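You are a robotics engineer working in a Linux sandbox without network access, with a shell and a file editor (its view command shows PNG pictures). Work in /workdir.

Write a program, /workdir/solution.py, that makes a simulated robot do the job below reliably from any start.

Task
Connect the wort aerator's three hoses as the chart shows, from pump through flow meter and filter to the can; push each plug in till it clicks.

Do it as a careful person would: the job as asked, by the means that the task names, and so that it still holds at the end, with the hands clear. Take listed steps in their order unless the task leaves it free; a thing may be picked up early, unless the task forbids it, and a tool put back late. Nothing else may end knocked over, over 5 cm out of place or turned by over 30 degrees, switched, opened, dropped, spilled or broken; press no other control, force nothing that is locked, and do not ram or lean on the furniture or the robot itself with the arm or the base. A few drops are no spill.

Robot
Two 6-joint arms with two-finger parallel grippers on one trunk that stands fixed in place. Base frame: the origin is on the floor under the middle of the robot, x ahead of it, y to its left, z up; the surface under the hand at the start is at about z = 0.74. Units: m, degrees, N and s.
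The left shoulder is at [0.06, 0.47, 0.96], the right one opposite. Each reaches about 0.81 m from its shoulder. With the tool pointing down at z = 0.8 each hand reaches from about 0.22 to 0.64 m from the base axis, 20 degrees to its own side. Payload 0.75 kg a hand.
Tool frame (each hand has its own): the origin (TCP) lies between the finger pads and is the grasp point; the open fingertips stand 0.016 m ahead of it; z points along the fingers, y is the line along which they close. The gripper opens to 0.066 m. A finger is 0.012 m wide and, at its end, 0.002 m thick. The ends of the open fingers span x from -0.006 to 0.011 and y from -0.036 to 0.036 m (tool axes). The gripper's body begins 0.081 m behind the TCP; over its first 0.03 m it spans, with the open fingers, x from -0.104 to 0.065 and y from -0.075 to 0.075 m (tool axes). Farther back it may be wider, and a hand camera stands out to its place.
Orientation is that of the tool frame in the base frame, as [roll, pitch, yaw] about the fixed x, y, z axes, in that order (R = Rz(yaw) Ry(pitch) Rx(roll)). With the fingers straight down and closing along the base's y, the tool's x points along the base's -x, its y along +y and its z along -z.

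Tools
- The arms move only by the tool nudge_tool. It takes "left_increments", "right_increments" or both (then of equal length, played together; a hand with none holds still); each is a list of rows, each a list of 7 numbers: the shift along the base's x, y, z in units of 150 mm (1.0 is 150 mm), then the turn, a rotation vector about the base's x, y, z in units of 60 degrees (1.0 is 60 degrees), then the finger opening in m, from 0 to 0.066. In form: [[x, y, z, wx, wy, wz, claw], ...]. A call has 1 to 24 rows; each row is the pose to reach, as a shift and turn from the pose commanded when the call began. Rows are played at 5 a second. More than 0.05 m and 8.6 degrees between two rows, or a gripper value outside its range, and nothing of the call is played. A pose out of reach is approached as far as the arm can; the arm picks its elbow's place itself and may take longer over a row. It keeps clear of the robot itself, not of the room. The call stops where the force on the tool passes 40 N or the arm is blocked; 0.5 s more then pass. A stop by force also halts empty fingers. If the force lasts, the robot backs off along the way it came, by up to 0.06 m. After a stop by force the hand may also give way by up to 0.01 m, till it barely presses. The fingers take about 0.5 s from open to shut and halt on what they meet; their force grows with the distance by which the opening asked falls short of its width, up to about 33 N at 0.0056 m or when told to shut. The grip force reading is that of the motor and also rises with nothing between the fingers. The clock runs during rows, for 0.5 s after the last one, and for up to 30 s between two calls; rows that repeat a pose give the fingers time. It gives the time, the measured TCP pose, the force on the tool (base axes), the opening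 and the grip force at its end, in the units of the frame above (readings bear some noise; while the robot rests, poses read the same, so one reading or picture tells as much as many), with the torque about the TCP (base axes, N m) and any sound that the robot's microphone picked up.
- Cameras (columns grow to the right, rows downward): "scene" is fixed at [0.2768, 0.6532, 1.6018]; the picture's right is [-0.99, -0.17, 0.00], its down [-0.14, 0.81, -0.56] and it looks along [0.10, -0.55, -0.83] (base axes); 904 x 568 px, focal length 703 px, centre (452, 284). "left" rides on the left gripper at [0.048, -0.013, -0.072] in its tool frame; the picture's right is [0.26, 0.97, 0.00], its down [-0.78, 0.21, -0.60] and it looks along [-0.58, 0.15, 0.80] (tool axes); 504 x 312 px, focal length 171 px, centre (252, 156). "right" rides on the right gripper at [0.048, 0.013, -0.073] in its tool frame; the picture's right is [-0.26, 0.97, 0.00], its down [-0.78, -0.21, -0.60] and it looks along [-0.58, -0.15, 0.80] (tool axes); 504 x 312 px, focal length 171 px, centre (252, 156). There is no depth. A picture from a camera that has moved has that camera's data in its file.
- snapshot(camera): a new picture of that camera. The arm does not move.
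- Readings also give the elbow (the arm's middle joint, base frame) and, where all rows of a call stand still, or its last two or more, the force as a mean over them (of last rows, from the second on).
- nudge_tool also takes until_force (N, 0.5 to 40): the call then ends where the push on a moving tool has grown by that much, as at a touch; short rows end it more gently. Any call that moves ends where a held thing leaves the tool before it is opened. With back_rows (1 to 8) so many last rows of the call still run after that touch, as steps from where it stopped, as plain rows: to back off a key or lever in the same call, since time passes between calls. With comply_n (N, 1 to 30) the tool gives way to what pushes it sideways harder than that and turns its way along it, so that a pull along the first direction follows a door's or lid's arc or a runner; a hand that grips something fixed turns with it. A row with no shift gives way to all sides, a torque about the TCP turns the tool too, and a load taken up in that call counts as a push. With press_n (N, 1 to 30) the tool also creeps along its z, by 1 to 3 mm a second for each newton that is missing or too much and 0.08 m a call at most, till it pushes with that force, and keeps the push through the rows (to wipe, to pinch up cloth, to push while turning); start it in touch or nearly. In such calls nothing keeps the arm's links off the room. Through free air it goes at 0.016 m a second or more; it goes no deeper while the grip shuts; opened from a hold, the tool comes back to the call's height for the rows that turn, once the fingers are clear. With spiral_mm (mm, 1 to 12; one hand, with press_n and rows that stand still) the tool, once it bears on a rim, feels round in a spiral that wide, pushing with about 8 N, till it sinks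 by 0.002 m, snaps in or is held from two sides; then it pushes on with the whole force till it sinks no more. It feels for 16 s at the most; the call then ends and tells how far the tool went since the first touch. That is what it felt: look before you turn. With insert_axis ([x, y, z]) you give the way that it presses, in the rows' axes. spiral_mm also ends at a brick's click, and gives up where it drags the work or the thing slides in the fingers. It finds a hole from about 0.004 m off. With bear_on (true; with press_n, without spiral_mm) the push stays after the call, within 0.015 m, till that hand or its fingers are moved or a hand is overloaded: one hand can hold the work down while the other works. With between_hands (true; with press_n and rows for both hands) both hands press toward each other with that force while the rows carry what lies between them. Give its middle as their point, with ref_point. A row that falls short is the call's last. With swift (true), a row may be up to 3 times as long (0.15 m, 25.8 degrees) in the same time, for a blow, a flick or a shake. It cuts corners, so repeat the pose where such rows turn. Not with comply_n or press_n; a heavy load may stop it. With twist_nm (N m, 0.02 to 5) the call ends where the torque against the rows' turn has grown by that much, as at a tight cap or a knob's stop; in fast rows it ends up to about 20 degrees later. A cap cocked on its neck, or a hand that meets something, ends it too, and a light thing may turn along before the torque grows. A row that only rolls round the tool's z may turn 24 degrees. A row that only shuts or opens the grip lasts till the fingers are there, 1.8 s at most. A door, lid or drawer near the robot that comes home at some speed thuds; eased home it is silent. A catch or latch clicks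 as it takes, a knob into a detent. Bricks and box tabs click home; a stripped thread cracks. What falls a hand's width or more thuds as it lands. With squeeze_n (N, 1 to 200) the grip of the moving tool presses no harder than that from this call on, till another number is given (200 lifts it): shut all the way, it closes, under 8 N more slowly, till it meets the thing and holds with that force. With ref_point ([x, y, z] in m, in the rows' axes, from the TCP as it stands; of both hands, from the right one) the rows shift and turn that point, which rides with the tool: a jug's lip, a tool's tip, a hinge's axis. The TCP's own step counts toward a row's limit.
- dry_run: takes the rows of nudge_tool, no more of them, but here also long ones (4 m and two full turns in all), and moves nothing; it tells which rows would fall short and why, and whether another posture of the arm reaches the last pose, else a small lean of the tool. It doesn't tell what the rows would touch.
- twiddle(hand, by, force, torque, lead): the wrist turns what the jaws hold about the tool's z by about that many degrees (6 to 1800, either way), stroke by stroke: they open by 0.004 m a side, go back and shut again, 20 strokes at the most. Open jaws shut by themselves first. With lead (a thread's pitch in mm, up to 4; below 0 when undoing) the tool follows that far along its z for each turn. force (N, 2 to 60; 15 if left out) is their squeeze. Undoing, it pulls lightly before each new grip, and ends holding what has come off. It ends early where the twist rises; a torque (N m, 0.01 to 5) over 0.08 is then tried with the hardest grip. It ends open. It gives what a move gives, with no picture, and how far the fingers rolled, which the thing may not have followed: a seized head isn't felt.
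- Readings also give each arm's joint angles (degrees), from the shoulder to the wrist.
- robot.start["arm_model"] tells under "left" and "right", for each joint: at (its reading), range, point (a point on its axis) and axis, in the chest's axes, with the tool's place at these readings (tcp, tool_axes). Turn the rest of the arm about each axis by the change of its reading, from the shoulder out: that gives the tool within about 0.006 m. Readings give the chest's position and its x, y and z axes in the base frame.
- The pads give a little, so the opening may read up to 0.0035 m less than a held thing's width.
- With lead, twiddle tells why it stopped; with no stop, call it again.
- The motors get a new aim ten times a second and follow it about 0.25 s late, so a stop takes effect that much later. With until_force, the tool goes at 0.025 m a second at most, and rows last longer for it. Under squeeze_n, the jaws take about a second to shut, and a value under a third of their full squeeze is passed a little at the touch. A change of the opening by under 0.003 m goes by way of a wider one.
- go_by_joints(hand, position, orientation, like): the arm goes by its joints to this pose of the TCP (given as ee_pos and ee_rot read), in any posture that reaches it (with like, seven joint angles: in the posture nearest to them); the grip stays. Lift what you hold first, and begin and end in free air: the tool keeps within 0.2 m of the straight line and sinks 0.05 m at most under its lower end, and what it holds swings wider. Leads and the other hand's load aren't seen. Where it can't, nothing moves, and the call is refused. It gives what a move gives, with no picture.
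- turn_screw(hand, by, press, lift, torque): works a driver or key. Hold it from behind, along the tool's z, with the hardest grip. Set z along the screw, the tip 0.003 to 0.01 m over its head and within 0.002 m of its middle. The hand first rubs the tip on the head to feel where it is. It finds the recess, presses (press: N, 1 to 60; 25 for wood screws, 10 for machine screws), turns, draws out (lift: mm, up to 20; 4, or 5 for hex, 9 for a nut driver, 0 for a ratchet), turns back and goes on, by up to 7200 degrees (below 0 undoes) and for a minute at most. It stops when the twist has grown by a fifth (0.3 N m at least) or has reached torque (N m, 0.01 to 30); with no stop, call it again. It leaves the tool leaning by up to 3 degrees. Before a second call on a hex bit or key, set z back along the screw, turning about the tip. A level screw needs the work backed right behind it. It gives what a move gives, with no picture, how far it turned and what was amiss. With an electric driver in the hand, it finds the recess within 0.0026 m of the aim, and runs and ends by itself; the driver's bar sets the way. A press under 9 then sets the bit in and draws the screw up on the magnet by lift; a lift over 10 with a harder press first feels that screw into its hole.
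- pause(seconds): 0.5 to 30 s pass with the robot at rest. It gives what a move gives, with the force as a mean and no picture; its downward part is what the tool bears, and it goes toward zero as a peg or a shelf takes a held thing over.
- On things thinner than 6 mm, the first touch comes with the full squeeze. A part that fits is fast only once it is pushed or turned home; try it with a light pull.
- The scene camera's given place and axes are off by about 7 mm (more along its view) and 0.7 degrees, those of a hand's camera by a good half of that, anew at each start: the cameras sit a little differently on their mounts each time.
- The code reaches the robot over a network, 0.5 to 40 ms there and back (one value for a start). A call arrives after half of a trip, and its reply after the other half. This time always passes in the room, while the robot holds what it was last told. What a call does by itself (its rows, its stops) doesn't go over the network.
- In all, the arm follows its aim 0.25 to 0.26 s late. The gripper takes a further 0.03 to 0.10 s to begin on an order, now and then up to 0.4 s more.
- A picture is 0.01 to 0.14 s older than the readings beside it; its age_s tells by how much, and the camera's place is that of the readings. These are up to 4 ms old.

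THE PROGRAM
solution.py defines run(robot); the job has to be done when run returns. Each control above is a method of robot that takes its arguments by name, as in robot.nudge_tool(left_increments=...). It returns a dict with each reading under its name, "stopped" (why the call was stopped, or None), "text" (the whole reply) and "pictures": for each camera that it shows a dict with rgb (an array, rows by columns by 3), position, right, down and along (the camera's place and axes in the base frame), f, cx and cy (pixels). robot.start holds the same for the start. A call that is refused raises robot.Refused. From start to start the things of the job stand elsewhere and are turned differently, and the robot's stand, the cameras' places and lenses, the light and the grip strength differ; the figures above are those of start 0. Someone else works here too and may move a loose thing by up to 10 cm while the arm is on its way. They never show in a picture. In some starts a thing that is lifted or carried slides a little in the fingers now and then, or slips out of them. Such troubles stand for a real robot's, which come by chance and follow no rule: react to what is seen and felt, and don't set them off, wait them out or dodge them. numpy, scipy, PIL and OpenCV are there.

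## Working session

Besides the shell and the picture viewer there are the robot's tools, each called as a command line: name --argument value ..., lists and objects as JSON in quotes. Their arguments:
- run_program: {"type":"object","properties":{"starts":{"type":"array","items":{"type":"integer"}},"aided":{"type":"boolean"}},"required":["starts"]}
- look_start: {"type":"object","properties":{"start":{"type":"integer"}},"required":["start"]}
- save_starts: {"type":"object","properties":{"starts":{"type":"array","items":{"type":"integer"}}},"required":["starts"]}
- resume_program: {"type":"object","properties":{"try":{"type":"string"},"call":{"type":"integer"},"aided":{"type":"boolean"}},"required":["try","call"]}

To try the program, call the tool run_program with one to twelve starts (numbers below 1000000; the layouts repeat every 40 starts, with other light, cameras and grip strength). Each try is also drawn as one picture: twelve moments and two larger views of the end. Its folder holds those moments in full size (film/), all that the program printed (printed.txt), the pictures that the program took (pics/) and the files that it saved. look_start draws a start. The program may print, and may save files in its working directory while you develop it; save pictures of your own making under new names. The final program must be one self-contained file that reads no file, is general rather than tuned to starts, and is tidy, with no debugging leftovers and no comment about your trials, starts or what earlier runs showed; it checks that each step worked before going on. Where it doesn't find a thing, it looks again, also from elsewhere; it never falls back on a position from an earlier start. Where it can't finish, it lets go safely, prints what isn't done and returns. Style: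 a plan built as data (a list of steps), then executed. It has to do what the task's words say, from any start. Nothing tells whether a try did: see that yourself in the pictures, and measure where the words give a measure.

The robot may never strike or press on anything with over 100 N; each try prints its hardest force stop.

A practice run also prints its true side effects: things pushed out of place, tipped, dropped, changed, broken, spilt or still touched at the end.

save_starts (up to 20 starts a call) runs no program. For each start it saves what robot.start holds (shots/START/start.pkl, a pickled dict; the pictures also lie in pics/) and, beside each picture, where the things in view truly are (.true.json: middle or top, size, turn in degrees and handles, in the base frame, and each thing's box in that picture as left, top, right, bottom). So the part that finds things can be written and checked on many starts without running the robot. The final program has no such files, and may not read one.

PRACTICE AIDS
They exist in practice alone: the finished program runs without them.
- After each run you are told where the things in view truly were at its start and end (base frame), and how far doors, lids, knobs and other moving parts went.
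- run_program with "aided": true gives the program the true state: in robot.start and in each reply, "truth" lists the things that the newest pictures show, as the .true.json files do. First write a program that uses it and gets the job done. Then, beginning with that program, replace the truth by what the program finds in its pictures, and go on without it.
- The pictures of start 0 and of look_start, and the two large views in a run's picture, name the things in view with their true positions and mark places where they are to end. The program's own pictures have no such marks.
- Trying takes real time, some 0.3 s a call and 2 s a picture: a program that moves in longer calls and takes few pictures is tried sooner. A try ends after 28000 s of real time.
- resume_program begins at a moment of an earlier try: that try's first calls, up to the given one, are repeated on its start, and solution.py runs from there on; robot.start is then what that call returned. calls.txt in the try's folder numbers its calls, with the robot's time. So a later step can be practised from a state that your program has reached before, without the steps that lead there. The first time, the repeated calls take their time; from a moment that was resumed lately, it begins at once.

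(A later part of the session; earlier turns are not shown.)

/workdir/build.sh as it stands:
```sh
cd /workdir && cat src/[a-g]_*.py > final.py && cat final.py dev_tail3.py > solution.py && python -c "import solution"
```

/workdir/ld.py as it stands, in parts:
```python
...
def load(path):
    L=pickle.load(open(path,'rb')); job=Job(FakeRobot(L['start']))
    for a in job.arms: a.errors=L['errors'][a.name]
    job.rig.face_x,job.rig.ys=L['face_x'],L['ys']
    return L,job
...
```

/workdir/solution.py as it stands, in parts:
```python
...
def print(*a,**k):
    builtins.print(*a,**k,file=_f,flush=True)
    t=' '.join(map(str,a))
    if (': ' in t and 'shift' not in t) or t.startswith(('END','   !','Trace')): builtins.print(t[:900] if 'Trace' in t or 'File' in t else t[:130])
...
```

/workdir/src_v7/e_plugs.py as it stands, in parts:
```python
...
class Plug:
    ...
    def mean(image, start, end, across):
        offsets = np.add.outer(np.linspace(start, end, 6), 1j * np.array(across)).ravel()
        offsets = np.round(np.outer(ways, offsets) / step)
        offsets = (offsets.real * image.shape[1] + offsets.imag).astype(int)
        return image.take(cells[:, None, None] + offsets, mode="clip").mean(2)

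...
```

View /workdir/view/a.png

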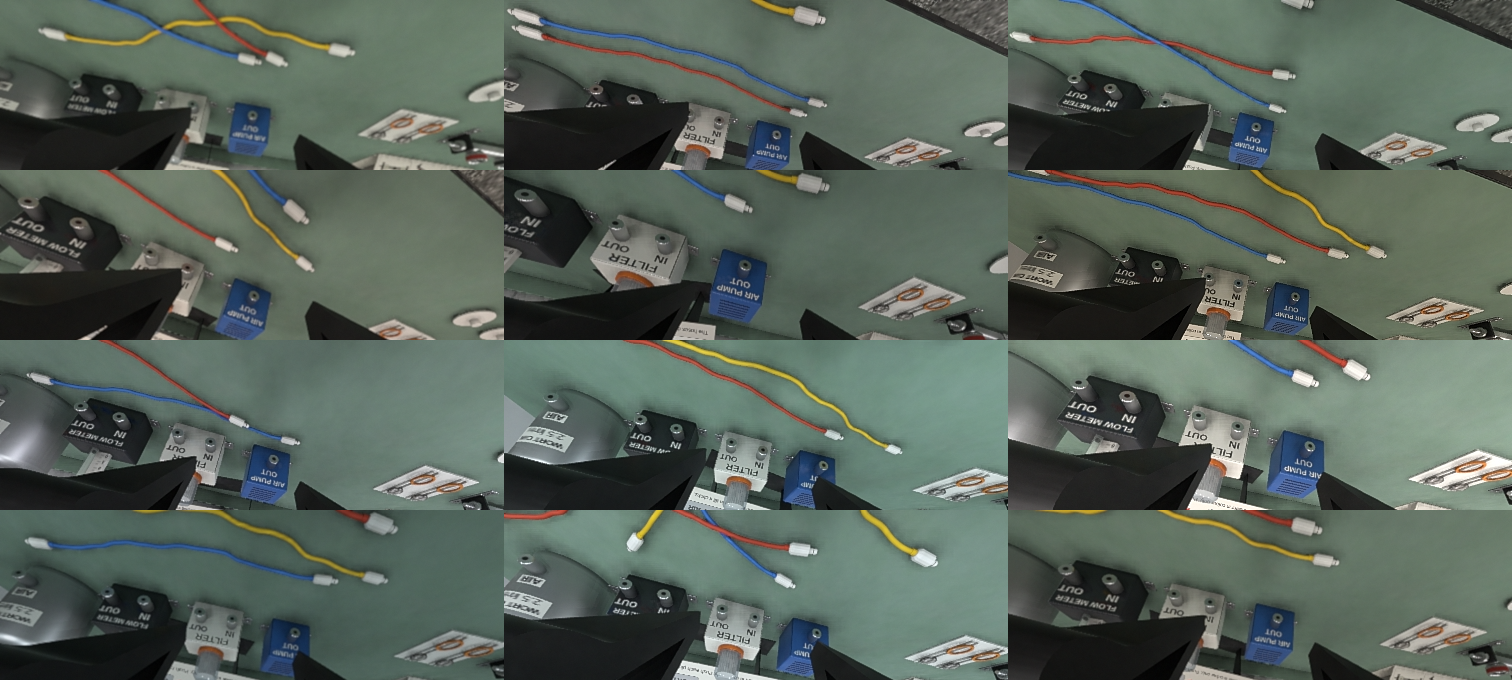

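```bash
cd /workdir && cat runs/057_start189/pics/003_left.json | head -c 600; echo; python - <<'E'
import cv2,glob,numpy as np,json
# rectify the upright chart (truth: 189, 194, 196, 200, 201)
charts={189:([0.727,0.006,0.898],-74),194:([0.731,0.245,0.898],-106),196:([0.711,0.099,0.898],-99),200:([0.705,0.074,0.898],-98),201:([0.725,0.152,0.898],-90)}
rows=[]
for s,(c,a) in charts.items():
    c=np.array(c); u=np.array([np.cos(np.radians(a)),np.sin(np.radians(a)),0])
    U,V=np.meshgrid(np.linspace(-.16,.16,400),np.linspace(.12,-.12,300))
    P=c+U[...,None]*u+V[...,None]*np.array([0,0,1.])
    best=[]
    for f in sorted(glob.glob(f'runs/057_start{s}/pics/*.png')):
        if 'scene' in f: continue
        j=json.load(open(f[:-4]+'.json')); im=cv2.imread(f)
        L=(P-j['position'])@np.array([j['right'],j['down'],j['along']]).T
        if L[...,2].min()<0.02: continue
        px=(j['f']*L[...,:2]/L[...,2:]+[j['cx'],j['cy']]).astype(np.float32)
        r=cv2.remap(im,px,None,cv2.INTER_CUBIC)
        best.append(((r.min(2)>140).mean(),f,r))
    best.sort(key=lambda b:-b[0])
    rows.append(np.vstack([b[2] for b in best[:3]]))
cv2.imwrite('view/a.png',np.hstack(rows))
E
```

```text
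{"position": [0.21, 0.1881, 1.0183], "right": [-0.2071, 0.9678, -0.1431], "down": [0.3384, 0.2081, 0.9177], "along": [0.918, 0.1416, -0.3706], "f": 170.8, "cx": 252.0, "cy": 156.0, "age_s": 0.108}
```

View /workdir/view/a.png

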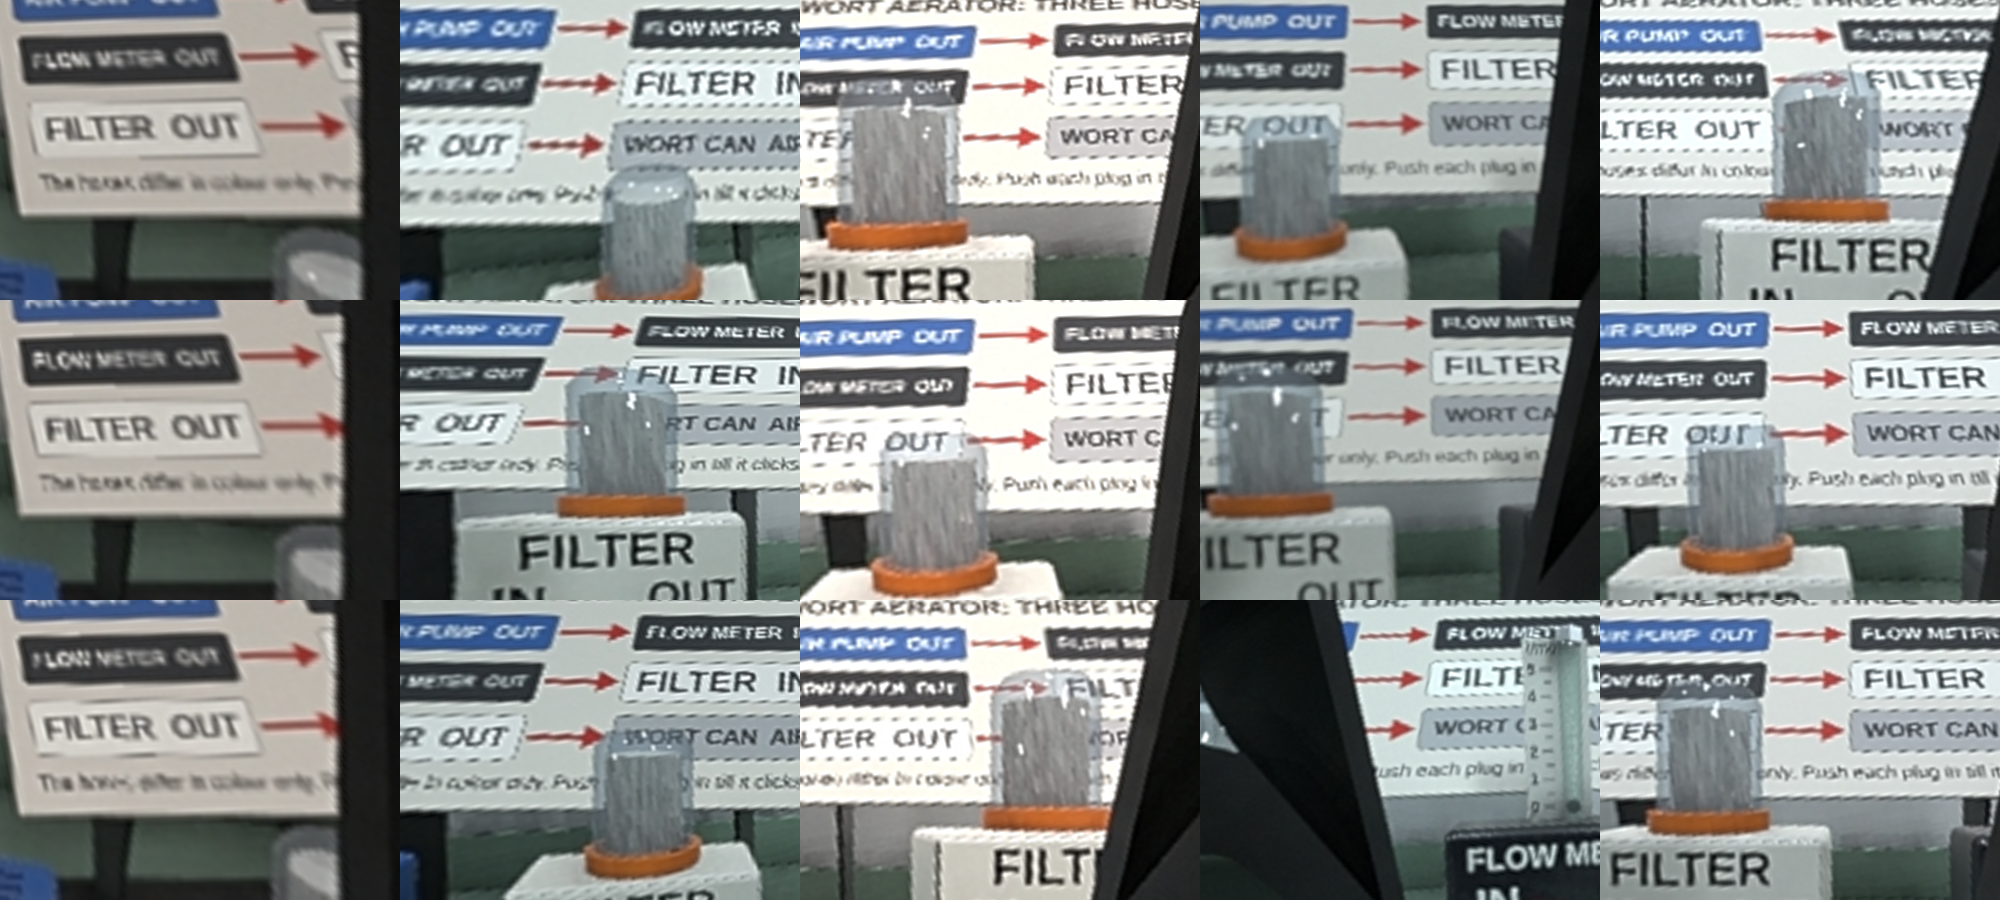

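run_program --starts '[206,251,228,271,235,283,246,268,275,291,207,208]'

```text
start 206: the program ran to its end; ended at 703 s after 365 calls; force stops 0; side effects: none; picture: runs/058_start206/film.png
truly, at the start (base frame, m): yellow hose middle [0.427, 0.235, 0.744]; hose plug middle [0.451, 0.495, 0.748], turned 176.0 degrees; hose plug middle [0.426, -0.027, 0.748], turned -2.0 degrees; red hose middle [0.485, 0.118, 0.744]; hose plug middle [0.462, 0.378, 0.748], turned -173.0 degrees; hose plug middle [0.53, -0.14, 0.748], turned 8.0 degrees; blue hose middle [0.564, 0.137, 0.744]; hose plug middle [0.562, 0.399, 0.748], turned -178.0 degrees; hose plug middle [0.59, -0.124, 0.748], turned 3.0 degrees
truly, at the end (base frame, m): yellow hose middle [0.447, -0.016, 0.77]; hose plug middle [0.556, 0.155, 0.79], turned -88.0 degrees; hose plug middle [0.556, -0.19, 0.79], turned -91.0 degrees; red hose middle [0.433, 0.092, 0.761]; hose plug middle [0.556, 0.225, 0.79], turned -90.0 degrees; hose plug middle [0.556, -0.03, 0.79], turned 93.0 degrees; blue hose middle [0.444, 0.199, 0.765]; hose plug middle [0.556, 0.37, 0.79], turned 91.0 degrees; hose plug middle [0.556, 0.04, 0.79], turned -91.0 degrees
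END t=703 6 snaps 6 pics 60 cpu 132

start 251: the program ran to its end; ended at 671 s after 372 calls; force stops 0; side effects: none; picture: runs/058_start251/film.png
truly, at the start (base frame, m): yellow hose middle [0.398, 0.137, 0.745]; hose plug middle [0.369, 0.395, 0.748], turned 9.0 degrees; hose plug middle [0.46, -0.115, 0.748], turned -170.0 degrees; red hose middle [0.408, -0.021, 0.744]; hose plug middle [0.48, 0.23, 0.748], turned 169.0 degrees; hose plug middle [0.357, -0.278, 0.748], turned -9.0 degrees; blue hose middle [0.368, -0.077, 0.746]; hose plug middle [0.409, 0.166, 0.748], turned -41.0 degrees; hose plug middle [0.414, -0.328, 0.748], turned 2.0 degrees
truly, at the end (base frame, m): yellow hose middle [0.393, -0.037, 0.763]; hose plug middle [0.506, 0.125, 0.79], turned -81.0 degrees; hose plug middle [0.506, -0.13, 0.79], turned -93.0 degrees; red hose middle [0.396, 0.104, 0.761]; hose plug middle [0.506, 0.27, 0.79], turned 90.0 degrees; hose plug middle [0.506, -0.06, 0.79], turned -95.0 degrees; blue hose middle [0.401, -0.105, 0.768]; hose plug middle [0.506, 0.055, 0.79], turned 90.0 degrees; hose plug middle [0.506, -0.29, 0.79], turned -97.0 degrees
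END t=671 6 snaps 6 pics 64 cpu 120

start 228: the program ran to its end; ended at 691 s after 367 calls; force stops 0; side effects: none; picture: runs/058_start228/film.png
truly, at the start (base frame, m): yellow hose middle [0.427, 0.125, 0.745]; hose plug middle [0.396, 0.383, 0.748], turned 9.0 degrees; hose plug middle [0.485, -0.129, 0.748], turned -172.0 degrees; red hose middle [0.415, 0.03, 0.747]; hose plug middle [0.469, 0.273, 0.75], turned -64.0 degrees; hose plug middle [0.477, -0.213, 0.748], turned -152.0 degrees; blue hose middle [0.469, -0.025, 0.744]; hose plug middle [0.451, 0.234, 0.748], turned -167.0 degrees; hose plug middle [0.508, -0.283, 0.748], turned 7.0 degrees
truly, at the end (base frame, m): yellow hose middle [0.411, -0.092, 0.769]; hose plug middle [0.506, 0.055, 0.79], turned 90.0 degrees; hose plug middle [0.506, -0.29, 0.79], turned -91.0 degrees; red hose middle [0.413, 0.074, 0.763]; hose plug middle [0.506, 0.27, 0.79], turned 93.0 degrees; hose plug middle [0.506, -0.06, 0.79], turned -107.0 degrees; blue hose middle [0.385, 0.005, 0.759]; hose plug middle [0.506, 0.125, 0.79], turned 89.0 degrees; hose plug middle [0.506, -0.13, 0.79], turned 92.0 degrees
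  made way pump OUT
  made way pump OUT
  made way pump OUT
END t=691 6 snaps 6 pics 66 cpu 142

start 271: the program ran to its end; ended at 449 s after 273 calls; force stops 0; side effects: none; picture: runs/058_start271/film.png
truly, at the start (base frame, m): yellow hose middle [0.328, 0.206, 0.744]; hose plug middle [0.341, 0.467, 0.748], turned 179.0 degrees; hose plug middle [0.339, -0.056, 0.748], turned 1.0 degrees; red hose middle [0.41, 0.093, 0.744]; hose plug middle [0.374, 0.352, 0.748], turned -170.0 degrees; hose plug middle [0.469, -0.162, 0.748], turned 11.0 degrees; blue hose middle [0.355, 0.091, 0.744]; hose plug middle [0.308, 0.347, 0.748], turned -42.0 degrees; hose plug middle [0.425, -0.162, 0.748], turned 13.0 degrees; hose chart middle [0.691, 0.189, 0.898], turned -93.0 degrees
truly, at the end (base frame, m): yellow hose middle [0.331, 0.049, 0.763]; hose plug middle [0.456, 0.175, 0.79], turned -89.0 degrees; hose plug middle [0.456, -0.08, 0.79], turned 96.0 degrees; red hose middle [0.346, 0.156, 0.762]; hose plug middle [0.456, 0.32, 0.79], turned 89.0 degrees; hose plug middle [0.456, -0.01, 0.79], turned 92.0 degrees; blue hose middle [0.35, -0.066, 0.763]; hose plug middle [0.456, 0.105, 0.79], turned -85.0 degrees
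END t=449 6 snaps 6 pics 53 cpu 58

start 235: the program ran to its end; ended at 554 s after 319 calls; force stops 0; side effects: none; picture: runs/058_start235/film.png
truly, at the start (base frame, m): yellow hose middle [0.342, 0.08, 0.744]; hose plug middle [0.302, 0.339, 0.748], turned -172.0 degrees; hose plug middle [0.402, -0.175, 0.748], turned 9.0 degrees; red hose middle [0.295, -0.028, 0.745]; hose plug middle [0.373, 0.216, 0.748], turned 163.0 degrees; hose plug middle [0.275, -0.284, 0.748], turned -7.0 degrees; blue hose middle [0.443, -0.036, 0.744]; hose plug middle [0.42, 0.224, 0.748], turned -173.0 degrees; hose plug middle [0.487, -0.294, 0.748], turned 8.0 degrees
truly, at the end (base frame, m): yellow hose middle [0.339, -0.082, 0.763]; hose plug middle [0.456, 0.075, 0.79], turned -71.0 degrees; hose plug middle [0.456, -0.18, 0.79], turned 86.0 degrees; red hose middle [0.359, -0.145, 0.769]; hose plug middle [0.456, 0.005, 0.79], turned 88.0 degrees; hose plug middle [0.457, -0.34, 0.79], turned -97.0 degrees; blue hose middle [0.346, 0.053, 0.763]; hose plug middle [0.456, 0.22, 0.79], turned 88.0 degrees; hose plug middle [0.456, -0.11, 0.79], turned 92.0 degrees; funnel lid middle [0.305, 0.65, 0.752], turned -90.0 degrees; gasket ring middle [0.435, 0.598, 0.755], turned -90.0 degrees
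  made way pump OUT
END t=554 6 snaps 6 pics 57 cpu 89

start 283: the program ran to its end; ended at 619 s after 368 calls; force stops 0; side effects: none; picture: runs/058_start283/film.png
truly, at the start (base frame, m): yellow hose middle [0.317, 0.121, 0.744]; hose plug middle [0.34, 0.382, 0.748], turned 177.0 degrees; hose plug middle [0.316, -0.141, 0.748], turned -2.0 degrees; red hose middle [0.486, 0.093, 0.746]; hose plug middle [0.513, 0.347, 0.748], turned 173.0 degrees; hose plug middle [0.52, -0.161, 0.748], turned 2.0 degrees; blue hose middle [0.502, -0.033, 0.744]; hose plug middle [0.561, 0.221, 0.748], turned 175.0 degrees; hose plug middle [0.471, -0.291, 0.748], turned -6.0 degrees
truly, at the end (base frame, m): yellow hose middle [0.449, -0.065, 0.765]; hose plug middle [0.556, 0.105, 0.79], turned 86.0 degrees; hose plug middle [0.557, -0.24, 0.79], turned -91.0 degrees; red hose middle [0.442, 0.069, 0.764]; hose plug middle [0.556, 0.175, 0.79], turned -90.0 degrees; hose plug middle [0.556, -0.08, 0.79], turned 89.0 degrees; blue hose middle [0.448, 0.147, 0.759]; hose plug middle [0.556, 0.32, 0.79], turned 86.0 degrees; hose plug middle [0.556, -0.01, 0.79], turned 91.0 degrees
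plug into meter OUT: the plug does not show in the right fingers
  brush: t=365 filter IN
  push_on: t=559 pump OUT 1.3
END t=619 6 snaps 6 pics 58 cpu 75

start 246: the program ran to its end; ended at 680 s after 372 calls; force stops 0; side effects: none; picture: runs/058_start246/film.png
truly, at the start (base frame, m): yellow hose middle [0.427, 0.235, 0.744]; hose plug middle [0.451, 0.495, 0.748], turned 176.0 degrees; hose plug middle [0.426, -0.027, 0.748], turned -2.0 degrees; red hose middle [0.485, 0.118, 0.744]; hose plug middle [0.462, 0.378, 0.748], turned -173.0 degrees; hose plug middle [0.53, -0.14, 0.748], turned 8.0 degrees; blue hose middle [0.564, 0.137, 0.744]; hose plug middle [0.562, 0.399, 0.748], turned -178.0 degrees; hose plug middle [0.59, -0.124, 0.748], turned 3.0 degrees
truly, at the end (base frame, m): yellow hose middle [0.447, -0.016, 0.769]; hose plug middle [0.556, 0.155, 0.79], turned 85.0 degrees; hose plug middle [0.556, -0.19, 0.79], turned 92.0 degrees; red hose middle [0.432, 0.099, 0.762]; hose plug middle [0.556, 0.225, 0.79], turned -87.0 degrees; hose plug middle [0.556, -0.03, 0.79], turned 93.0 degrees; blue hose middle [0.446, 0.199, 0.761]; hose plug middle [0.556, 0.37, 0.79], turned 89.0 degrees; hose plug middle [0.556, 0.04, 0.79], turned -90.0 degrees
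  brush: t=446 filter IN
END t=680 6 snaps 6 pics 59 cpu 111

start 268: the program ran to its end; ended at 688 s after 369 calls; force stops 0; side effects: none; picture: runs/058_start268/film.png
truly, at the start (base frame, m): yellow hose middle [0.427, 0.125, 0.745]; hose plug middle [0.396, 0.383, 0.748], turned 9.0 degrees; hose plug middle [0.485, -0.129, 0.748], turned -172.0 degrees; red hose middle [0.415, 0.03, 0.747]; hose plug middle [0.469, 0.273, 0.75], turned -64.0 degrees; hose plug middle [0.477, -0.213, 0.748], turned -152.0 degrees; blue hose middle [0.469, -0.025, 0.744]; hose plug middle [0.451, 0.234, 0.748], turned -167.0 degrees; hose plug middle [0.508, -0.283, 0.748], turned 7.0 degrees
truly, at the end (base frame, m): yellow hose middle [0.41, -0.092, 0.772]; hose plug middle [0.506, 0.055, 0.79], turned 89.0 degrees; hose plug middle [0.506, -0.29, 0.79], turned -90.0 degrees; red hose middle [0.411, 0.072, 0.769]; hose plug middle [0.506, 0.27, 0.79], turned 91.0 degrees; hose plug middle [0.506, -0.06, 0.79], turned -94.0 degrees; blue hose middle [0.383, -0.005, 0.759]; hose plug middle [0.506, 0.125, 0.79], turned 83.0 degrees; hose plug middle [0.506, -0.13, 0.79], turned 95.0 degrees
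  made way pump OUT
  made way pump OUT
  made way pump OUT
END t=688 6 snaps 6 pics 66 cpu 135

start 275: the program ran to its end; ended at 541 s after 318 calls; force stops 0; side effects: none; picture: runs/058_start275/film.png
truly, at the start (base frame, m): yellow hose middle [0.342, 0.08, 0.744]; hose plug middle [0.302, 0.339, 0.748], turned -172.0 degrees; hose plug middle [0.402, -0.175, 0.748], turned 9.0 degrees; red hose middle [0.295, -0.028, 0.745]; hose plug middle [0.373, 0.216, 0.748], turned 163.0 degrees; hose plug middle [0.275, -0.284, 0.748], turned -7.0 degrees; blue hose middle [0.443, -0.036, 0.744]; hose plug middle [0.42, 0.224, 0.748], turned -173.0 degrees; hose plug middle [0.487, -0.294, 0.748], turned 8.0 degrees
truly, at the end (base frame, m): yellow hose middle [0.338, -0.082, 0.763]; hose plug middle [0.455, 0.075, 0.79], turned -84.0 degrees; hose plug middle [0.456, -0.18, 0.79], turned 91.0 degrees; red hose middle [0.36, -0.144, 0.769]; hose plug middle [0.456, 0.005, 0.79], turned 90.0 degrees; hose plug middle [0.456, -0.34, 0.79], turned 100.0 degrees; blue hose middle [0.346, 0.053, 0.763]; hose plug middle [0.456, 0.22, 0.79], turned 88.0 degrees; hose plug middle [0.456, -0.11, 0.79], turned 96.0 degrees; funnel lid middle [0.305, 0.65, 0.752], turned -90.0 degrees; gasket ring middle [0.435, 0.598, 0.755], turned -90.0 degrees
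  made way pump OUT
END t=541 6 snaps 6 pics 57 cpu 87

start 291: the program ran to its end; ended at 633 s after 349 calls; force stops 0; side effects: none; picture: runs/058_start291/film.png
truly, at the start (base frame, m): yellow hose middle [0.398, 0.137, 0.745]; hose plug middle [0.369, 0.395, 0.748], turned 9.0 degrees; hose plug middle [0.46, -0.115, 0.748], turned -170.0 degrees; red hose middle [0.408, -0.021, 0.744]; hose plug middle [0.48, 0.23, 0.748], turned 169.0 degrees; hose plug middle [0.357, -0.278, 0.748], turned -9.0 degrees; blue hose middle [0.368, -0.077, 0.746]; hose plug middle [0.409, 0.166, 0.748], turned -41.0 degrees; hose plug middle [0.414, -0.328, 0.748], turned 2.0 degrees
truly, at the end (base frame, m): yellow hose middle [0.396, -0.02, 0.767]; hose plug middle [0.506, 0.125, 0.79], turned -89.0 degrees; hose plug middle [0.506, -0.13, 0.79], turned 91.0 degrees; red hose middle [0.398, 0.089, 0.764]; hose plug middle [0.506, 0.27, 0.79], turned 88.0 degrees; hose plug middle [0.506, -0.06, 0.79], turned -93.0 degrees; blue hose middle [0.402, -0.105, 0.769]; hose plug middle [0.506, 0.055, 0.79], turned 88.0 degrees; hose plug middle [0.506, -0.29, 0.79], turned 91.0 degrees
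  brush: t=315 meter OUT
  brush: t=458 filter OUT
END t=633 6 snaps 6 pics 59 cpu 118

start 207: the program ran to its end; ended at 441 s after 268 calls; force stops 0; side effects: none; picture: runs/058_start207/film.png
truly, at the start (base frame, m): yellow hose middle [0.395, 0.206, 0.744]; hose plug middle [0.429, 0.466, 0.748], turned 174.0 degrees; hose plug middle [0.384, -0.055, 0.748], turned -4.0 degrees; red hose middle [0.517, 0.009, 0.746]; hose plug middle [0.549, 0.267, 0.748], turned 178.0 degrees; hose plug middle [0.525, -0.251, 0.748], turned 4.0 degrees; blue hose middle [0.491, 0.104, 0.744]; hose plug middle [0.456, 0.363, 0.748], turned -170.0 degrees; hose plug middle [0.551, -0.15, 0.748], turned 9.0 degrees
truly, at the end (base frame, m): yellow hose middle [0.447, -0.015, 0.768]; hose plug middle [0.556, 0.155, 0.79], turned 88.0 degrees; hose plug middle [0.556, -0.19, 0.79], turned -92.0 degrees; red hose middle [0.432, 0.097, 0.762]; hose plug middle [0.556, 0.225, 0.79], turned 92.0 degrees; hose plug middle [0.556, -0.03, 0.79], turned 91.0 degrees; blue hose middle [0.446, 0.204, 0.762]; hose plug middle [0.556, 0.37, 0.79], turned 88.0 degrees; hose plug middle [0.556, 0.04, 0.79], turned -98.0 degrees
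END t=441 6 snaps 6 pics 50 cpu 49

start 208: the program ran to its end; ended at 489 s after 285 calls; force stops 0; side effects: none; picture: runs/058_start208/film.png
truly, at the start (base frame, m): yellow hose middle [0.353, 0.115, 0.744]; hose plug middle [0.377, 0.376, 0.748], turned 176.0 degrees; hose plug middle [0.351, -0.147, 0.748], turned -2.0 degrees; red hose middle [0.52, 0.057, 0.744]; hose plug middle [0.535, 0.319, 0.748], turned 179.0 degrees; hose plug middle [0.528, -0.204, 0.748], turned 0.0 degrees; blue hose middle [0.439, 0.01, 0.744]; hose plug middle [0.446, 0.271, 0.748], turned -180.0 degrees; hose plug middle [0.454, -0.252, 0.748], turned 1.0 degrees
truly, at the end (base frame, m): yellow hose middle [0.447, -0.065, 0.769]; hose plug middle [0.556, 0.105, 0.79], turned 87.0 degrees; hose plug middle [0.556, -0.24, 0.79], turned -93.0 degrees; red hose middle [0.445, 0.157, 0.766]; hose plug middle [0.556, 0.32, 0.79], turned 89.0 degrees; hose plug middle [0.556, -0.01, 0.79], turned 93.0 degrees; blue hose middle [0.433, 0.044, 0.76]; hose plug middle [0.556, 0.175, 0.79], turned 68.0 degrees; hose plug middle [0.556, -0.08, 0.79], turned 101.0 degrees
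  made way pump OUT
END t=489 6 snaps 6 pics 55 cpu 73
```

```bash
cd /workdir && ls runs/058_start271 runs/058_start271/film | head -40; tail -22 runs/058_start271/dev.txt; cat > last6.py <<'E'
import cv2,glob,sys,numpy as np
rows=[]
for d in sys.argv[1:]:
    fs=sorted(f for f in glob.glob(f'runs/{d}/pics/*.png') if 'scene' not in f)[-6:]
    rows.append(np.hstack([cv2.resize(cv2.imread(f)[40:240,160:344][::-1,::-1],None,fx=1.7,fy=1.7,interpolation=cv2.INTER_CUBIC) for f in fs]))
cv2.imwrite('view/a.png',np.vstack(rows))
E
python last6.py 058_start271 058_start283
```

```text
runs/058_start271:
calls.txt
dev.txt
film
film.png
log.pkl
pics
printed.txt
solution.py

runs/058_start271/film:
00_0s.png
01_24s.png
02_55s.png
03_76s.png
04_101s.png
05_127s.png
06_162s.png
07_206s.png
08_258s.png
09_305s.png
10_378s.png
11_449s.png
  gap -0.7
can AIR blue t=368
  gentle w 15.0 F 7.6
  zs [20.3  2.4  2.4  2.   2.1  2. ]
  take t=388 right r8 [ -53.8 -461.7] h-54 t32 r6 o23 off [1.1 0.6 2. ] w 14.6 F 29
  held [-0.5 -0.3  0.3] pitch -0.4
  press t=408 True ['snap'] [-10.2  -0.9  -0. ] [-6.8 -1.2 -0.5] [-4.6 -0.8 -0.3] [-0.9 -1.1 -0.7] [ 0.  -0.9 -0.4] [ 0.  -0.9 -0.5]
  gap -0.4
pump OUT red t=414
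  gap -0.7
meter IN red t=420
  gap -1.0
meter OUT yellow t=428
  gap -0.3
filter IN yellow t=430
  gap -0.7
filter OUT blue t=437
  gap -0.7
can AIR blue t=439
  gap -0.4
All six plugs are home.
END t=449 6 snaps 6 pics 53 cpu 58
```

View /workdir/view/a.png

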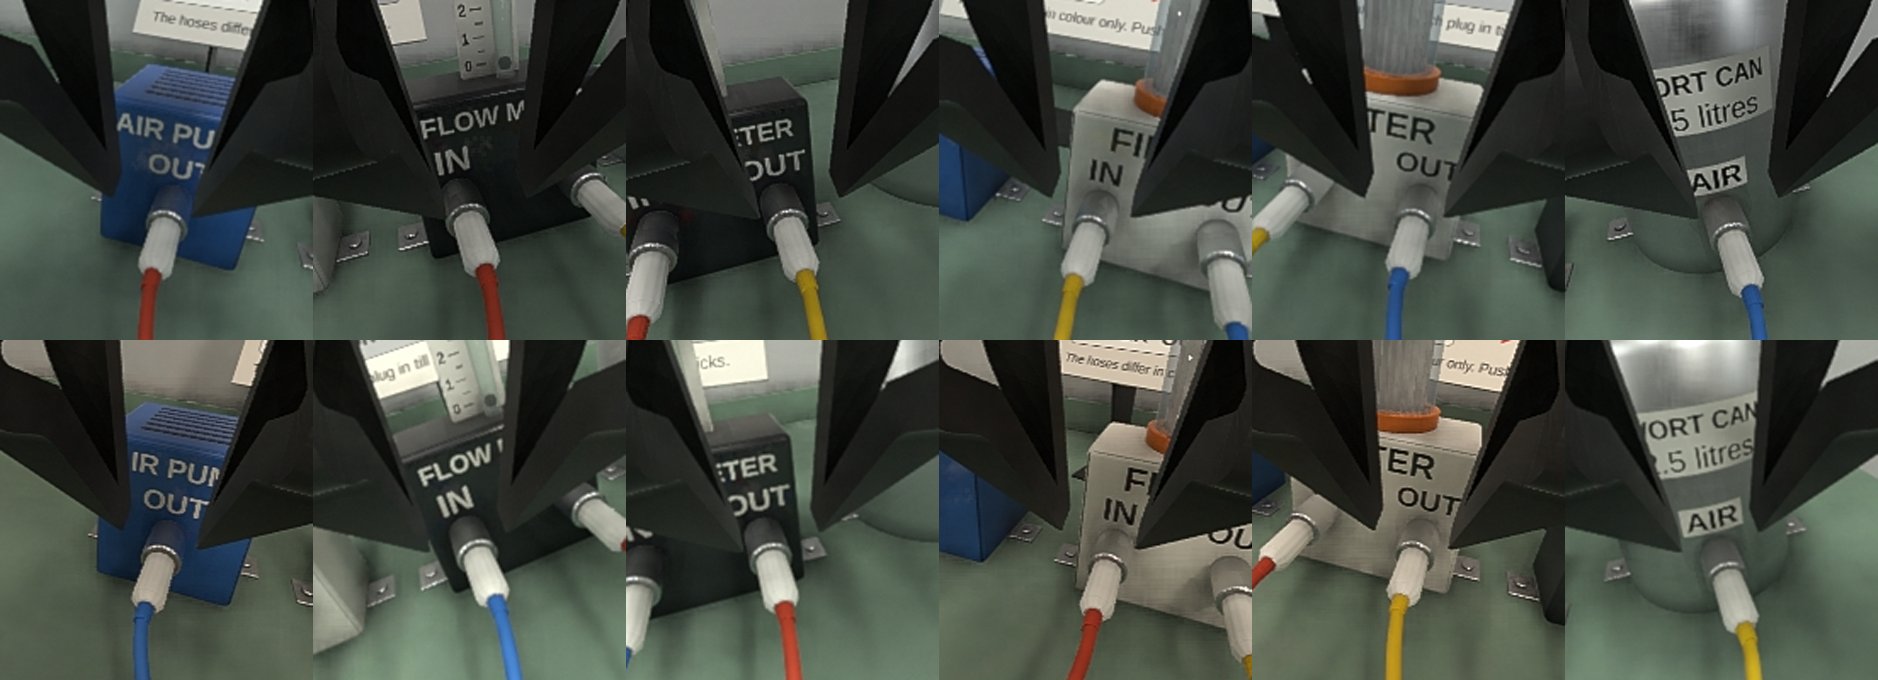

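```bash
cd /workdir && sh build.sh && cp final.py solution.py && cmp final.py solution.py && python - <<'E'
import ast,re,collections
s=open('solution.py').read(); t=ast.parse(s)
names=set()
for n in ast.walk(t):
    if isinstance(n,(ast.FunctionDef,ast.ClassDef)): names.add(n.name)
    elif isinstance(n,ast.Name) and isinstance(n.ctx,ast.Store): names.add(n.id)
    elif isinstance(n,ast.Attribute) and isinstance(n.ctx,ast.Store): names.add(n.attr)
    elif isinstance(n,ast.alias): names.add(n.asname or n.name)
    elif isinstance(n,ast.arg): names.add(n.arg)
c=collections.Counter(re.findall(r'\w+',s))
print('used once:',[n for n in names if c[n]<2])
print('suspects:',re.findall(r'.*(?:open\(|pickle|truth|imwrite|debug|TODO|trial|\bseed\b).*',s))
print('prints:',re.findall(r'.*print\(.*',s))
print('long:',sum(len(l)>100 for l in s.split('\n')))
E
```

```text
used once: []
suspects: []
prints: ['            print(f"{step.name}: {trouble}")', '            print("Not done:", "; ".join(left.name for left in PLAN[number:-1] or [step]))', '    print("All six plugs are home.")']
long: 0
```

run_program --starts '[37,38,39,1001,1004,1009,1012,1016,1021,1025,1030,1033]'

```text
start 37: the program ran to its end; ended at 497 s after 281 calls; force stops 0; side effects: none; picture: runs/059_start37/film.png
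truly, at the start (base frame, m): yellow hose middle [0.279, 0.045, 0.744]; hose plug middle [0.294, 0.306, 0.748], turned 179.0 degrees; hose plug middle [0.288, -0.217, 0.748], turned 0.0 degrees; red hose middle [0.481, -0.068, 0.744]; hose plug middle [0.475, 0.193, 0.748], turned -177.0 degrees; hose plug middle [0.51, -0.329, 0.748], turned 5.0 degrees; blue hose middle [0.414, 0.019, 0.744]; hose plug middle [0.404, 0.28, 0.748], turned -176.0 degrees; hose plug middle [0.446, -0.241, 0.748], turned 5.0 degrees
truly, at the end (base frame, m): yellow hose middle [0.398, -0.115, 0.768]; hose plug middle [0.506, 0.055, 0.79], turned 76.0 degrees; hose plug middle [0.506, -0.29, 0.79], turned -91.0 degrees; red hose middle [0.396, 0.104, 0.762]; hose plug middle [0.506, 0.27, 0.79], turned 89.0 degrees; hose plug middle [0.506, -0.06, 0.79], turned -89.0 degrees; blue hose middle [0.382, -0.003, 0.762]; hose plug middle [0.506, 0.125, 0.79], turned 90.0 degrees; hose plug middle [0.506, -0.13, 0.79], turned 99.0 degrees
All six plugs are home.

start 38: the program ran to its end; ended at 446 s after 259 calls; force stops 0; side effects: none; picture: runs/059_start38/film.png
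truly, at the start (base frame, m): yellow hose middle [0.356, 0.089, 0.745]; hose plug middle [0.344, 0.352, 0.748], turned -35.0 degrees; hose plug middle [0.38, -0.172, 0.748], turned -177.0 degrees; red hose middle [0.34, 0.152, 0.744]; hose plug middle [0.38, 0.409, 0.748], turned 177.0 degrees; hose plug middle [0.326, -0.108, 0.748], turned -6.0 degrees; blue hose middle [0.449, 0.071, 0.744]; hose plug middle [0.442, 0.332, 0.748], turned -177.0 degrees; hose plug middle [0.478, -0.19, 0.748], turned 4.0 degrees
truly, at the end (base frame, m): yellow hose middle [0.431, 0.097, 0.763]; hose plug middle [0.556, 0.225, 0.79], turned -90.0 degrees; hose plug middle [0.556, -0.03, 0.79], turned -90.0 degrees; red hose middle [0.448, -0.016, 0.769]; hose plug middle [0.556, 0.155, 0.79], turned 89.0 degrees; hose plug middle [0.557, -0.19, 0.79], turned -91.0 degrees; blue hose middle [0.446, 0.205, 0.763]; hose plug middle [0.556, 0.37, 0.79], turned 90.0 degrees; hose plug middle [0.556, 0.039, 0.79], turned -92.0 degrees
All six plugs are home.

start 39: the program ran to its end; ended at 496 s after 274 calls; force stops 0; side effects: none; picture: runs/059_start39/film.png
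truly, at the start (base frame, m): yellow hose middle [0.425, 0.106, 0.744]; hose plug middle [0.434, 0.368, 0.748], turned 180.0 degrees; hose plug middle [0.439, -0.155, 0.748], turned 2.0 degrees; red hose middle [0.374, 0.004, 0.744]; hose plug middle [0.384, 0.266, 0.748], turned 174.0 degrees; hose plug middle [0.387, -0.258, 0.748], turned 8.0 degrees; blue hose middle [0.402, -0.105, 0.744]; hose plug middle [0.397, 0.155, 0.748], turned -176.0 degrees; hose plug middle [0.438, -0.364, 0.748], turned 5.0 degrees
truly, at the end (base frame, m): yellow hose middle [0.431, -0.051, 0.763]; hose plug middle [0.556, 0.075, 0.79], turned -91.0 degrees; hose plug middle [0.556, -0.18, 0.79], turned 78.0 degrees; red hose middle [0.447, -0.167, 0.768]; hose plug middle [0.556, 0.005, 0.79], turned -68.0 degrees; hose plug middle [0.556, -0.34, 0.79], turned 97.0 degrees; blue hose middle [0.446, 0.055, 0.763]; hose plug middle [0.556, 0.22, 0.79], turned 90.0 degrees; hose plug middle [0.556, -0.11, 0.79], turned -99.0 degrees; funnel lid middle [0.405, 0.65, 0.752], turned -90.0 degrees
All six plugs are home.

start 1001: the program ran to its end; ended at 460 s after 276 calls; force stops 0; side effects: none; picture: runs/059_start1001/film.png
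truly, at the start (base frame, m): yellow hose middle [0.331, 0.196, 0.746]; hose plug middle [0.339, 0.44, 0.748], turned -5.0 degrees; hose plug middle [0.458, -0.006, 0.748], turned -122.0 degrees; red hose middle [0.417, 0.008, 0.745]; hose plug middle [0.382, 0.266, 0.748], turned -13.0 degrees; hose plug middle [0.483, -0.244, 0.748], turned -169.0 degrees; blue hose middle [0.371, 0.02, 0.744]; hose plug middle [0.445, 0.263, 0.748], turned 166.0 degrees; hose plug middle [0.366, -0.233, 0.748], turned -4.0 degrees
truly, at the end (base frame, m): yellow hose middle [0.412, 0.096, 0.772]; hose plug middle [0.506, 0.225, 0.79], turned 91.0 degrees; hose plug middle [0.506, -0.03, 0.79], turned 90.0 degrees; red hose middle [0.397, 0.187, 0.771]; hose plug middle [0.506, 0.37, 0.79], turned 89.0 degrees; hose plug middle [0.505, 0.04, 0.79], turned -93.0 degrees; blue hose middle [0.403, -0.006, 0.763]; hose plug middle [0.506, 0.155, 0.79], turned 90.0 degrees; hose plug middle [0.506, -0.19, 0.79], turned -106.0 degrees
All six plugs are home.

start 1004: the program ran to its end; ended at 454 s after 263 calls; force stops 0; side effects: none; picture: runs/059_start1004/film.png
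truly, at the start (base frame, m): yellow hose middle [0.473, 0.016, 0.744]; hose plug middle [0.444, 0.274, 0.748], turned -165.0 degrees; hose plug middle [0.521, -0.241, 0.748], turned 8.0 degrees; red hose middle [0.365, -0.06, 0.744]; hose plug middle [0.293, 0.191, 0.748], turned -158.0 degrees; hose plug middle [0.429, -0.312, 0.748], turned 2.0 degrees; blue hose middle [0.39, -0.15, 0.747]; hose plug middle [0.484, 0.086, 0.748], turned 172.0 degrees; hose plug middle [0.361, -0.403, 0.748], turned -5.0 degrees
truly, at the end (base frame, m): yellow hose middle [0.445, 0.006, 0.763]; hose plug middle [0.556, 0.17, 0.79], turned 89.0 degrees; hose plug middle [0.556, -0.16, 0.79], turned 117.0 degrees; red hose middle [0.448, -0.215, 0.767]; hose plug middle [0.556, -0.045, 0.79], turned -88.0 degrees; hose plug middle [0.556, -0.39, 0.79], turned 114.0 degrees; blue hose middle [0.432, -0.105, 0.762]; hose plug middle [0.556, 0.025, 0.79], turned 1.0 degrees; hose plug middle [0.556, -0.23, 0.79], turned 92.0 degrees
All six plugs are home.

start 1009: the program ran to its end; ended at 444 s after 264 calls; force stops 0; side effects: none; picture: runs/059_start1009/film.png
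truly, at the start (base frame, m): yellow hose middle [0.279, 0.25, 0.744]; hose plug middle [0.338, 0.504, 0.748], turned 171.0 degrees; hose plug middle [0.261, -0.009, 0.748], turned 177.0 degrees; red hose middle [0.391, 0.122, 0.744]; hose plug middle [0.394, 0.384, 0.748], turned -178.0 degrees; hose plug middle [0.412, -0.139, 0.748], turned 2.0 degrees; blue hose middle [0.31, 0.047, 0.744]; hose plug middle [0.383, 0.293, 0.748], turned -23.0 degrees; hose plug middle [0.309, -0.211, 0.748], turned -178.0 degrees; hose chart middle [0.758, 0.175, 0.898], turned -94.0 degrees
truly, at the end (base frame, m): yellow hose middle [0.347, -0.015, 0.767]; hose plug middle [0.456, 0.155, 0.79], turned 64.0 degrees; hose plug middle [0.456, -0.19, 0.789], turned -95.0 degrees; red hose middle [0.345, 0.207, 0.766]; hose plug middle [0.456, 0.37, 0.79], turned 90.0 degrees; hose plug middle [0.456, 0.04, 0.79], turned 95.0 degrees; blue hose middle [0.333, 0.094, 0.761]; hose plug middle [0.456, 0.225, 0.79], turned -90.0 degrees; hose plug middle [0.456, -0.03, 0.79], turned -91.0 degrees
All six plugs are home.

start 1012: the program ran to its end; ended at 535 s after 297 calls; force stops 0; side effects: none; picture: runs/059_start1012/film.png
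truly, at the start (base frame, m): yellow hose middle [0.463, 0.118, 0.746]; hose plug middle [0.435, 0.378, 0.748], turned -177.0 degrees; hose plug middle [0.502, -0.14, 0.748], turned -2.0 degrees; red hose middle [0.361, 0.17, 0.744]; hose plug middle [0.35, 0.431, 0.748], turned -176.0 degrees; hose plug middle [0.395, -0.09, 0.748], turned 6.0 degrees; blue hose middle [0.47, -0.043, 0.744]; hose plug middle [0.481, 0.216, 0.748], turned -174.0 degrees; hose plug middle [0.488, -0.302, 0.748], turned 2.0 degrees
truly, at the end (base frame, m): yellow hose middle [0.444, 0.072, 0.764]; hose plug middle [0.556, 0.175, 0.79], turned 82.0 degrees; hose plug middle [0.556, -0.08, 0.79], turned 90.0 degrees; red hose middle [0.449, -0.064, 0.766]; hose plug middle [0.556, 0.105, 0.79], turned -14.0 degrees; hose plug middle [0.557, -0.24, 0.79], turned -91.0 degrees; blue hose middle [0.445, 0.149, 0.763]; hose plug middle [0.556, 0.32, 0.79], turned 88.0 degrees; hose plug middle [0.556, -0.01, 0.79], turned -90.0 degrees
plug into meter IN: the right fingers came down on something
All six plugs are home.

start 1016: the program ran to its end; ended at 537 s after 306 calls; force stops 0; side effects: none; picture: runs/059_start1016/film.png
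truly, at the start (base frame, m): yellow hose middle [0.33, 0.081, 0.744]; hose plug middle [0.384, 0.337, 0.748], turned 170.0 degrees; hose plug middle [0.3, -0.179, 0.748], turned -8.0 degrees; red hose middle [0.446, 0.07, 0.744]; hose plug middle [0.459, 0.331, 0.748], turned 179.0 degrees; hose plug middle [0.455, -0.192, 0.748], turned 0.0 degrees; blue hose middle [0.488, -0.021, 0.744]; hose plug middle [0.508, 0.24, 0.748], turned 177.0 degrees; hose plug middle [0.491, -0.283, 0.748], turned -2.0 degrees
truly, at the end (base frame, m): yellow hose middle [0.397, -0.116, 0.769]; hose plug middle [0.506, 0.055, 0.79], turned -93.0 degrees; red hose middle [0.382, -0.003, 0.762]; hose plug middle [0.506, 0.125, 0.79], turned -90.0 degrees; hose plug middle [0.506, -0.13, 0.79], turned 89.0 degrees; blue hose middle [0.396, 0.102, 0.763]; hose plug middle [0.506, 0.27, 0.79], turned 92.0 degrees; hose plug middle [0.506, -0.06, 0.79], turned 90.0 degrees
All six plugs are home.

start 1021: the program ran to its end; ended at 438 s after 266 calls; force stops 0; side effects: none; picture: runs/059_start1021/film.png
truly, at the start (base frame, m): yellow hose middle [0.451, 0.154, 0.744]; hose plug middle [0.441, 0.416, 0.748], turned -176.0 degrees; hose plug middle [0.484, -0.106, 0.748], turned 6.0 degrees; red hose middle [0.325, 0.06, 0.744]; hose plug middle [0.316, 0.321, 0.748], turned -176.0 degrees; hose plug middle [0.356, -0.2, 0.748], turned 5.0 degrees; blue hose middle [0.436, -0.012, 0.745]; hose plug middle [0.507, 0.239, 0.748], turned 171.0 degrees; hose plug middle [0.385, -0.268, 0.748], turned -14.0 degrees
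truly, at the end (base frame, m): yellow hose middle [0.446, 0.155, 0.763]; hose plug middle [0.556, 0.32, 0.79], turned 90.0 degrees; hose plug middle [0.556, -0.01, 0.79], turned 93.0 degrees; red hose middle [0.448, -0.066, 0.768]; hose plug middle [0.556, 0.105, 0.79], turned 72.0 degrees; hose plug middle [0.557, -0.24, 0.79], turned -90.0 degrees; blue hose middle [0.432, 0.046, 0.762]; hose plug middle [0.556, 0.175, 0.79], turned -84.0 degrees; hose plug middle [0.556, -0.08, 0.79], turned 93.0 degrees
All six plugs are home.

start 1025: the program ran to its end; ended at 485 s after 277 calls; force stops 0; side effects: none; picture: runs/059_start1025/film.png
truly, at the start (base frame, m): yellow hose middle [0.346, 0.011, 0.744]; hose plug middle [0.333, 0.273, 0.748], turned -175.0 degrees; hose plug middle [0.383, -0.248, 0.748], turned 6.0 degrees; red hose middle [0.499, 0.091, 0.744]; hose plug middle [0.516, 0.352, 0.748], turned 178.0 degrees; hose plug middle [0.505, -0.171, 0.748], turned 0.0 degrees; blue hose middle [0.46, 0.112, 0.744]; hose plug middle [0.47, 0.373, 0.748], turned 180.0 degrees; hose plug middle [0.473, -0.15, 0.748], turned 1.0 degrees
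truly, at the end (base frame, m): yellow hose middle [0.448, -0.066, 0.768]; hose plug middle [0.556, 0.105, 0.79], turned -88.0 degrees; hose plug middle [0.556, -0.24, 0.79], turned -91.0 degrees; red hose middle [0.446, 0.155, 0.762]; hose plug middle [0.556, 0.32, 0.79], turned 90.0 degrees; hose plug middle [0.556, -0.01, 0.79], turned -99.0 degrees; blue hose middle [0.432, 0.047, 0.762]; hose plug middle [0.556, 0.175, 0.79], turned 79.0 degrees; hose plug middle [0.556, -0.08, 0.79], turned 91.0 degrees
All six plugs are home.

start 1030: the program ran to its end; ended at 611 s after 322 calls; force stops 0; side effects: none; picture: runs/059_start1030/film.png
truly, at the start (base frame, m): yellow hose middle [0.374, 0.165, 0.744]; hose plug middle [0.422, 0.422, 0.748], turned 171.0 degrees; hose plug middle [0.349, -0.096, 0.748], turned -7.0 degrees; red hose middle [0.433, 0.097, 0.744]; hose plug middle [0.447, 0.359, 0.748], turned 179.0 degrees; hose plug middle [0.44, -0.164, 0.748], turned 0.0 degrees; blue hose middle [0.472, -0.013, 0.744]; hose plug middle [0.503, 0.247, 0.748], turned 175.0 degrees; hose plug middle [0.463, -0.275, 0.748], turned -4.0 degrees
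truly, at the end (base frame, m): yellow hose middle [0.447, -0.066, 0.769]; hose plug middle [0.556, 0.105, 0.79], turned 92.0 degrees; hose plug middle [0.556, -0.24, 0.79], turned -90.0 degrees; red hose middle [0.432, 0.048, 0.762]; hose plug middle [0.556, 0.175, 0.79], turned -90.0 degrees; hose plug middle [0.556, -0.08, 0.79], turned -93.0 degrees; blue hose middle [0.446, 0.156, 0.762]; hose plug middle [0.556, 0.32, 0.79], turned 89.0 degrees; hose plug middle [0.556, -0.01, 0.789], turned -96.0 degrees
plug into meter IN: the right fingers shut on 17.8 mm
All six plugs are home.

start 1033: the program ran to its end; ended at 792 s after 399 calls; force stops 0; side effects: none; picture: runs/059_start1033/film.png
truly, at the start (base frame, m): yellow hose middle [0.346, -0.002, 0.744]; hose plug middle [0.33, 0.26, 0.748], turned -175.0 degrees; hose plug middle [0.379, -0.261, 0.748], turned -177.0 degrees; red hose middle [0.384, -0.06, 0.744]; hose plug middle [0.398, 0.201, 0.748], turned 179.0 degrees; hose plug middle [0.396, -0.321, 0.748], turned 0.0 degrees; blue hose middle [0.404, -0.145, 0.744]; hose plug middle [0.378, 0.116, 0.748], turned -34.0 degrees; hose plug middle [0.44, -0.404, 0.748], turned 6.0 degrees; hose chart middle [0.68, -0.031, 0.898], turned -102.0 degrees
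truly, at the end (base frame, m): yellow hose middle [0.341, -0.135, 0.764]; hose plug middle [0.456, 0.025, 0.79], turned -85.0 degrees; hose plug middle [0.456, -0.23, 0.79], turned 93.0 degrees; red hose middle [0.359, -0.197, 0.769]; hose plug middle [0.456, -0.045, 0.79], turned -90.0 degrees; hose plug middle [0.456, -0.39, 0.79], turned -90.0 degrees; blue hose middle [0.348, -0.001, 0.765]; hose plug middle [0.456, 0.17, 0.79], turned -90.0 degrees; hose plug middle [0.456, -0.16, 0.79], turned -90.0 degrees
All six plugs are home.
```

```bash
cd /workdir && python last6.py 059_start1016 059_start1004 059_start1012 059_start1030; head -c 900 runs/059_start1030/calls.txt; echo; for d in runs/059_*; do echo $d $(grep -c -i snap $d/calls.txt) $(grep -c -i thud $d/calls.txt) $(grep -c -i -E 'stop|left the tool|slip' $d/calls.txt); done
```

```text
1 3.4 s nudge_tool
2 5.9 s nudge_tool
3 5.9 s snapshot
4 10.2 s nudge_tool
5 12.8 s nudge_tool
6 12.8 s snapshot
7 16.7 s nudge_tool
8 16.7 s snapshot
9 19.5 s nudge_tool
10 19.6 s snapshot
11 23.4 s nudge_tool
12 23.4 s snapshot
13 26.3 s nudge_tool
14 26.3 s snapshot
15 28.6 s nudge_tool
16 28.6 s snapshot
17 33.5 s nudge_tool
18 36.5 s nudge_tool
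19 36.5 s snapshot
20 39.6 s nudge_tool
21 39.7 s snapshot
22 43.3 s nudge_tool
23 43.4 s snapshot
24 46.3 s nudge_tool
25 46.3 s snapshot
26 48.7 s nudge_tool
27 48.7 s snapshot
28 61.1 s nudge_tool
29 61.2 s snapshot
30 64.3 s nudge_tool
31 67.1 s nudge_tool
32 67.1 s snapshot
33 69.6 s nudge_tool
34 69.6 s snapshot
35 72.3 s nudge_tool
36 72.3 s snapshot
37 76.1 s nudge_tool
38 78.3 s nudge_tool
39 78.3 s snapshot
40 81.1 s nudge_tool
41 81.2 s snapshot
42 84.0 s nudge_tool
43 84.0 s snapshot
44 90.7 s nudge_tool
45 92.1 s nudge_tool
46 92
runs/059_start1001 52 0 0
runs/059_start1004 51 0 0
runs/059_start1009 50 0 0
runs/059_start1012 55 0 0
runs/059_start1016 54 0 0
runs/059_start1021 50 0 0
runs/059_start1025 52 0 0
runs/059_start1030 56 0 0
runs/059_start1033 64 0 0
runs/059_start37 52 0 0
runs/059_start38 50 0 0
runs/059_start39 52 0 0
```

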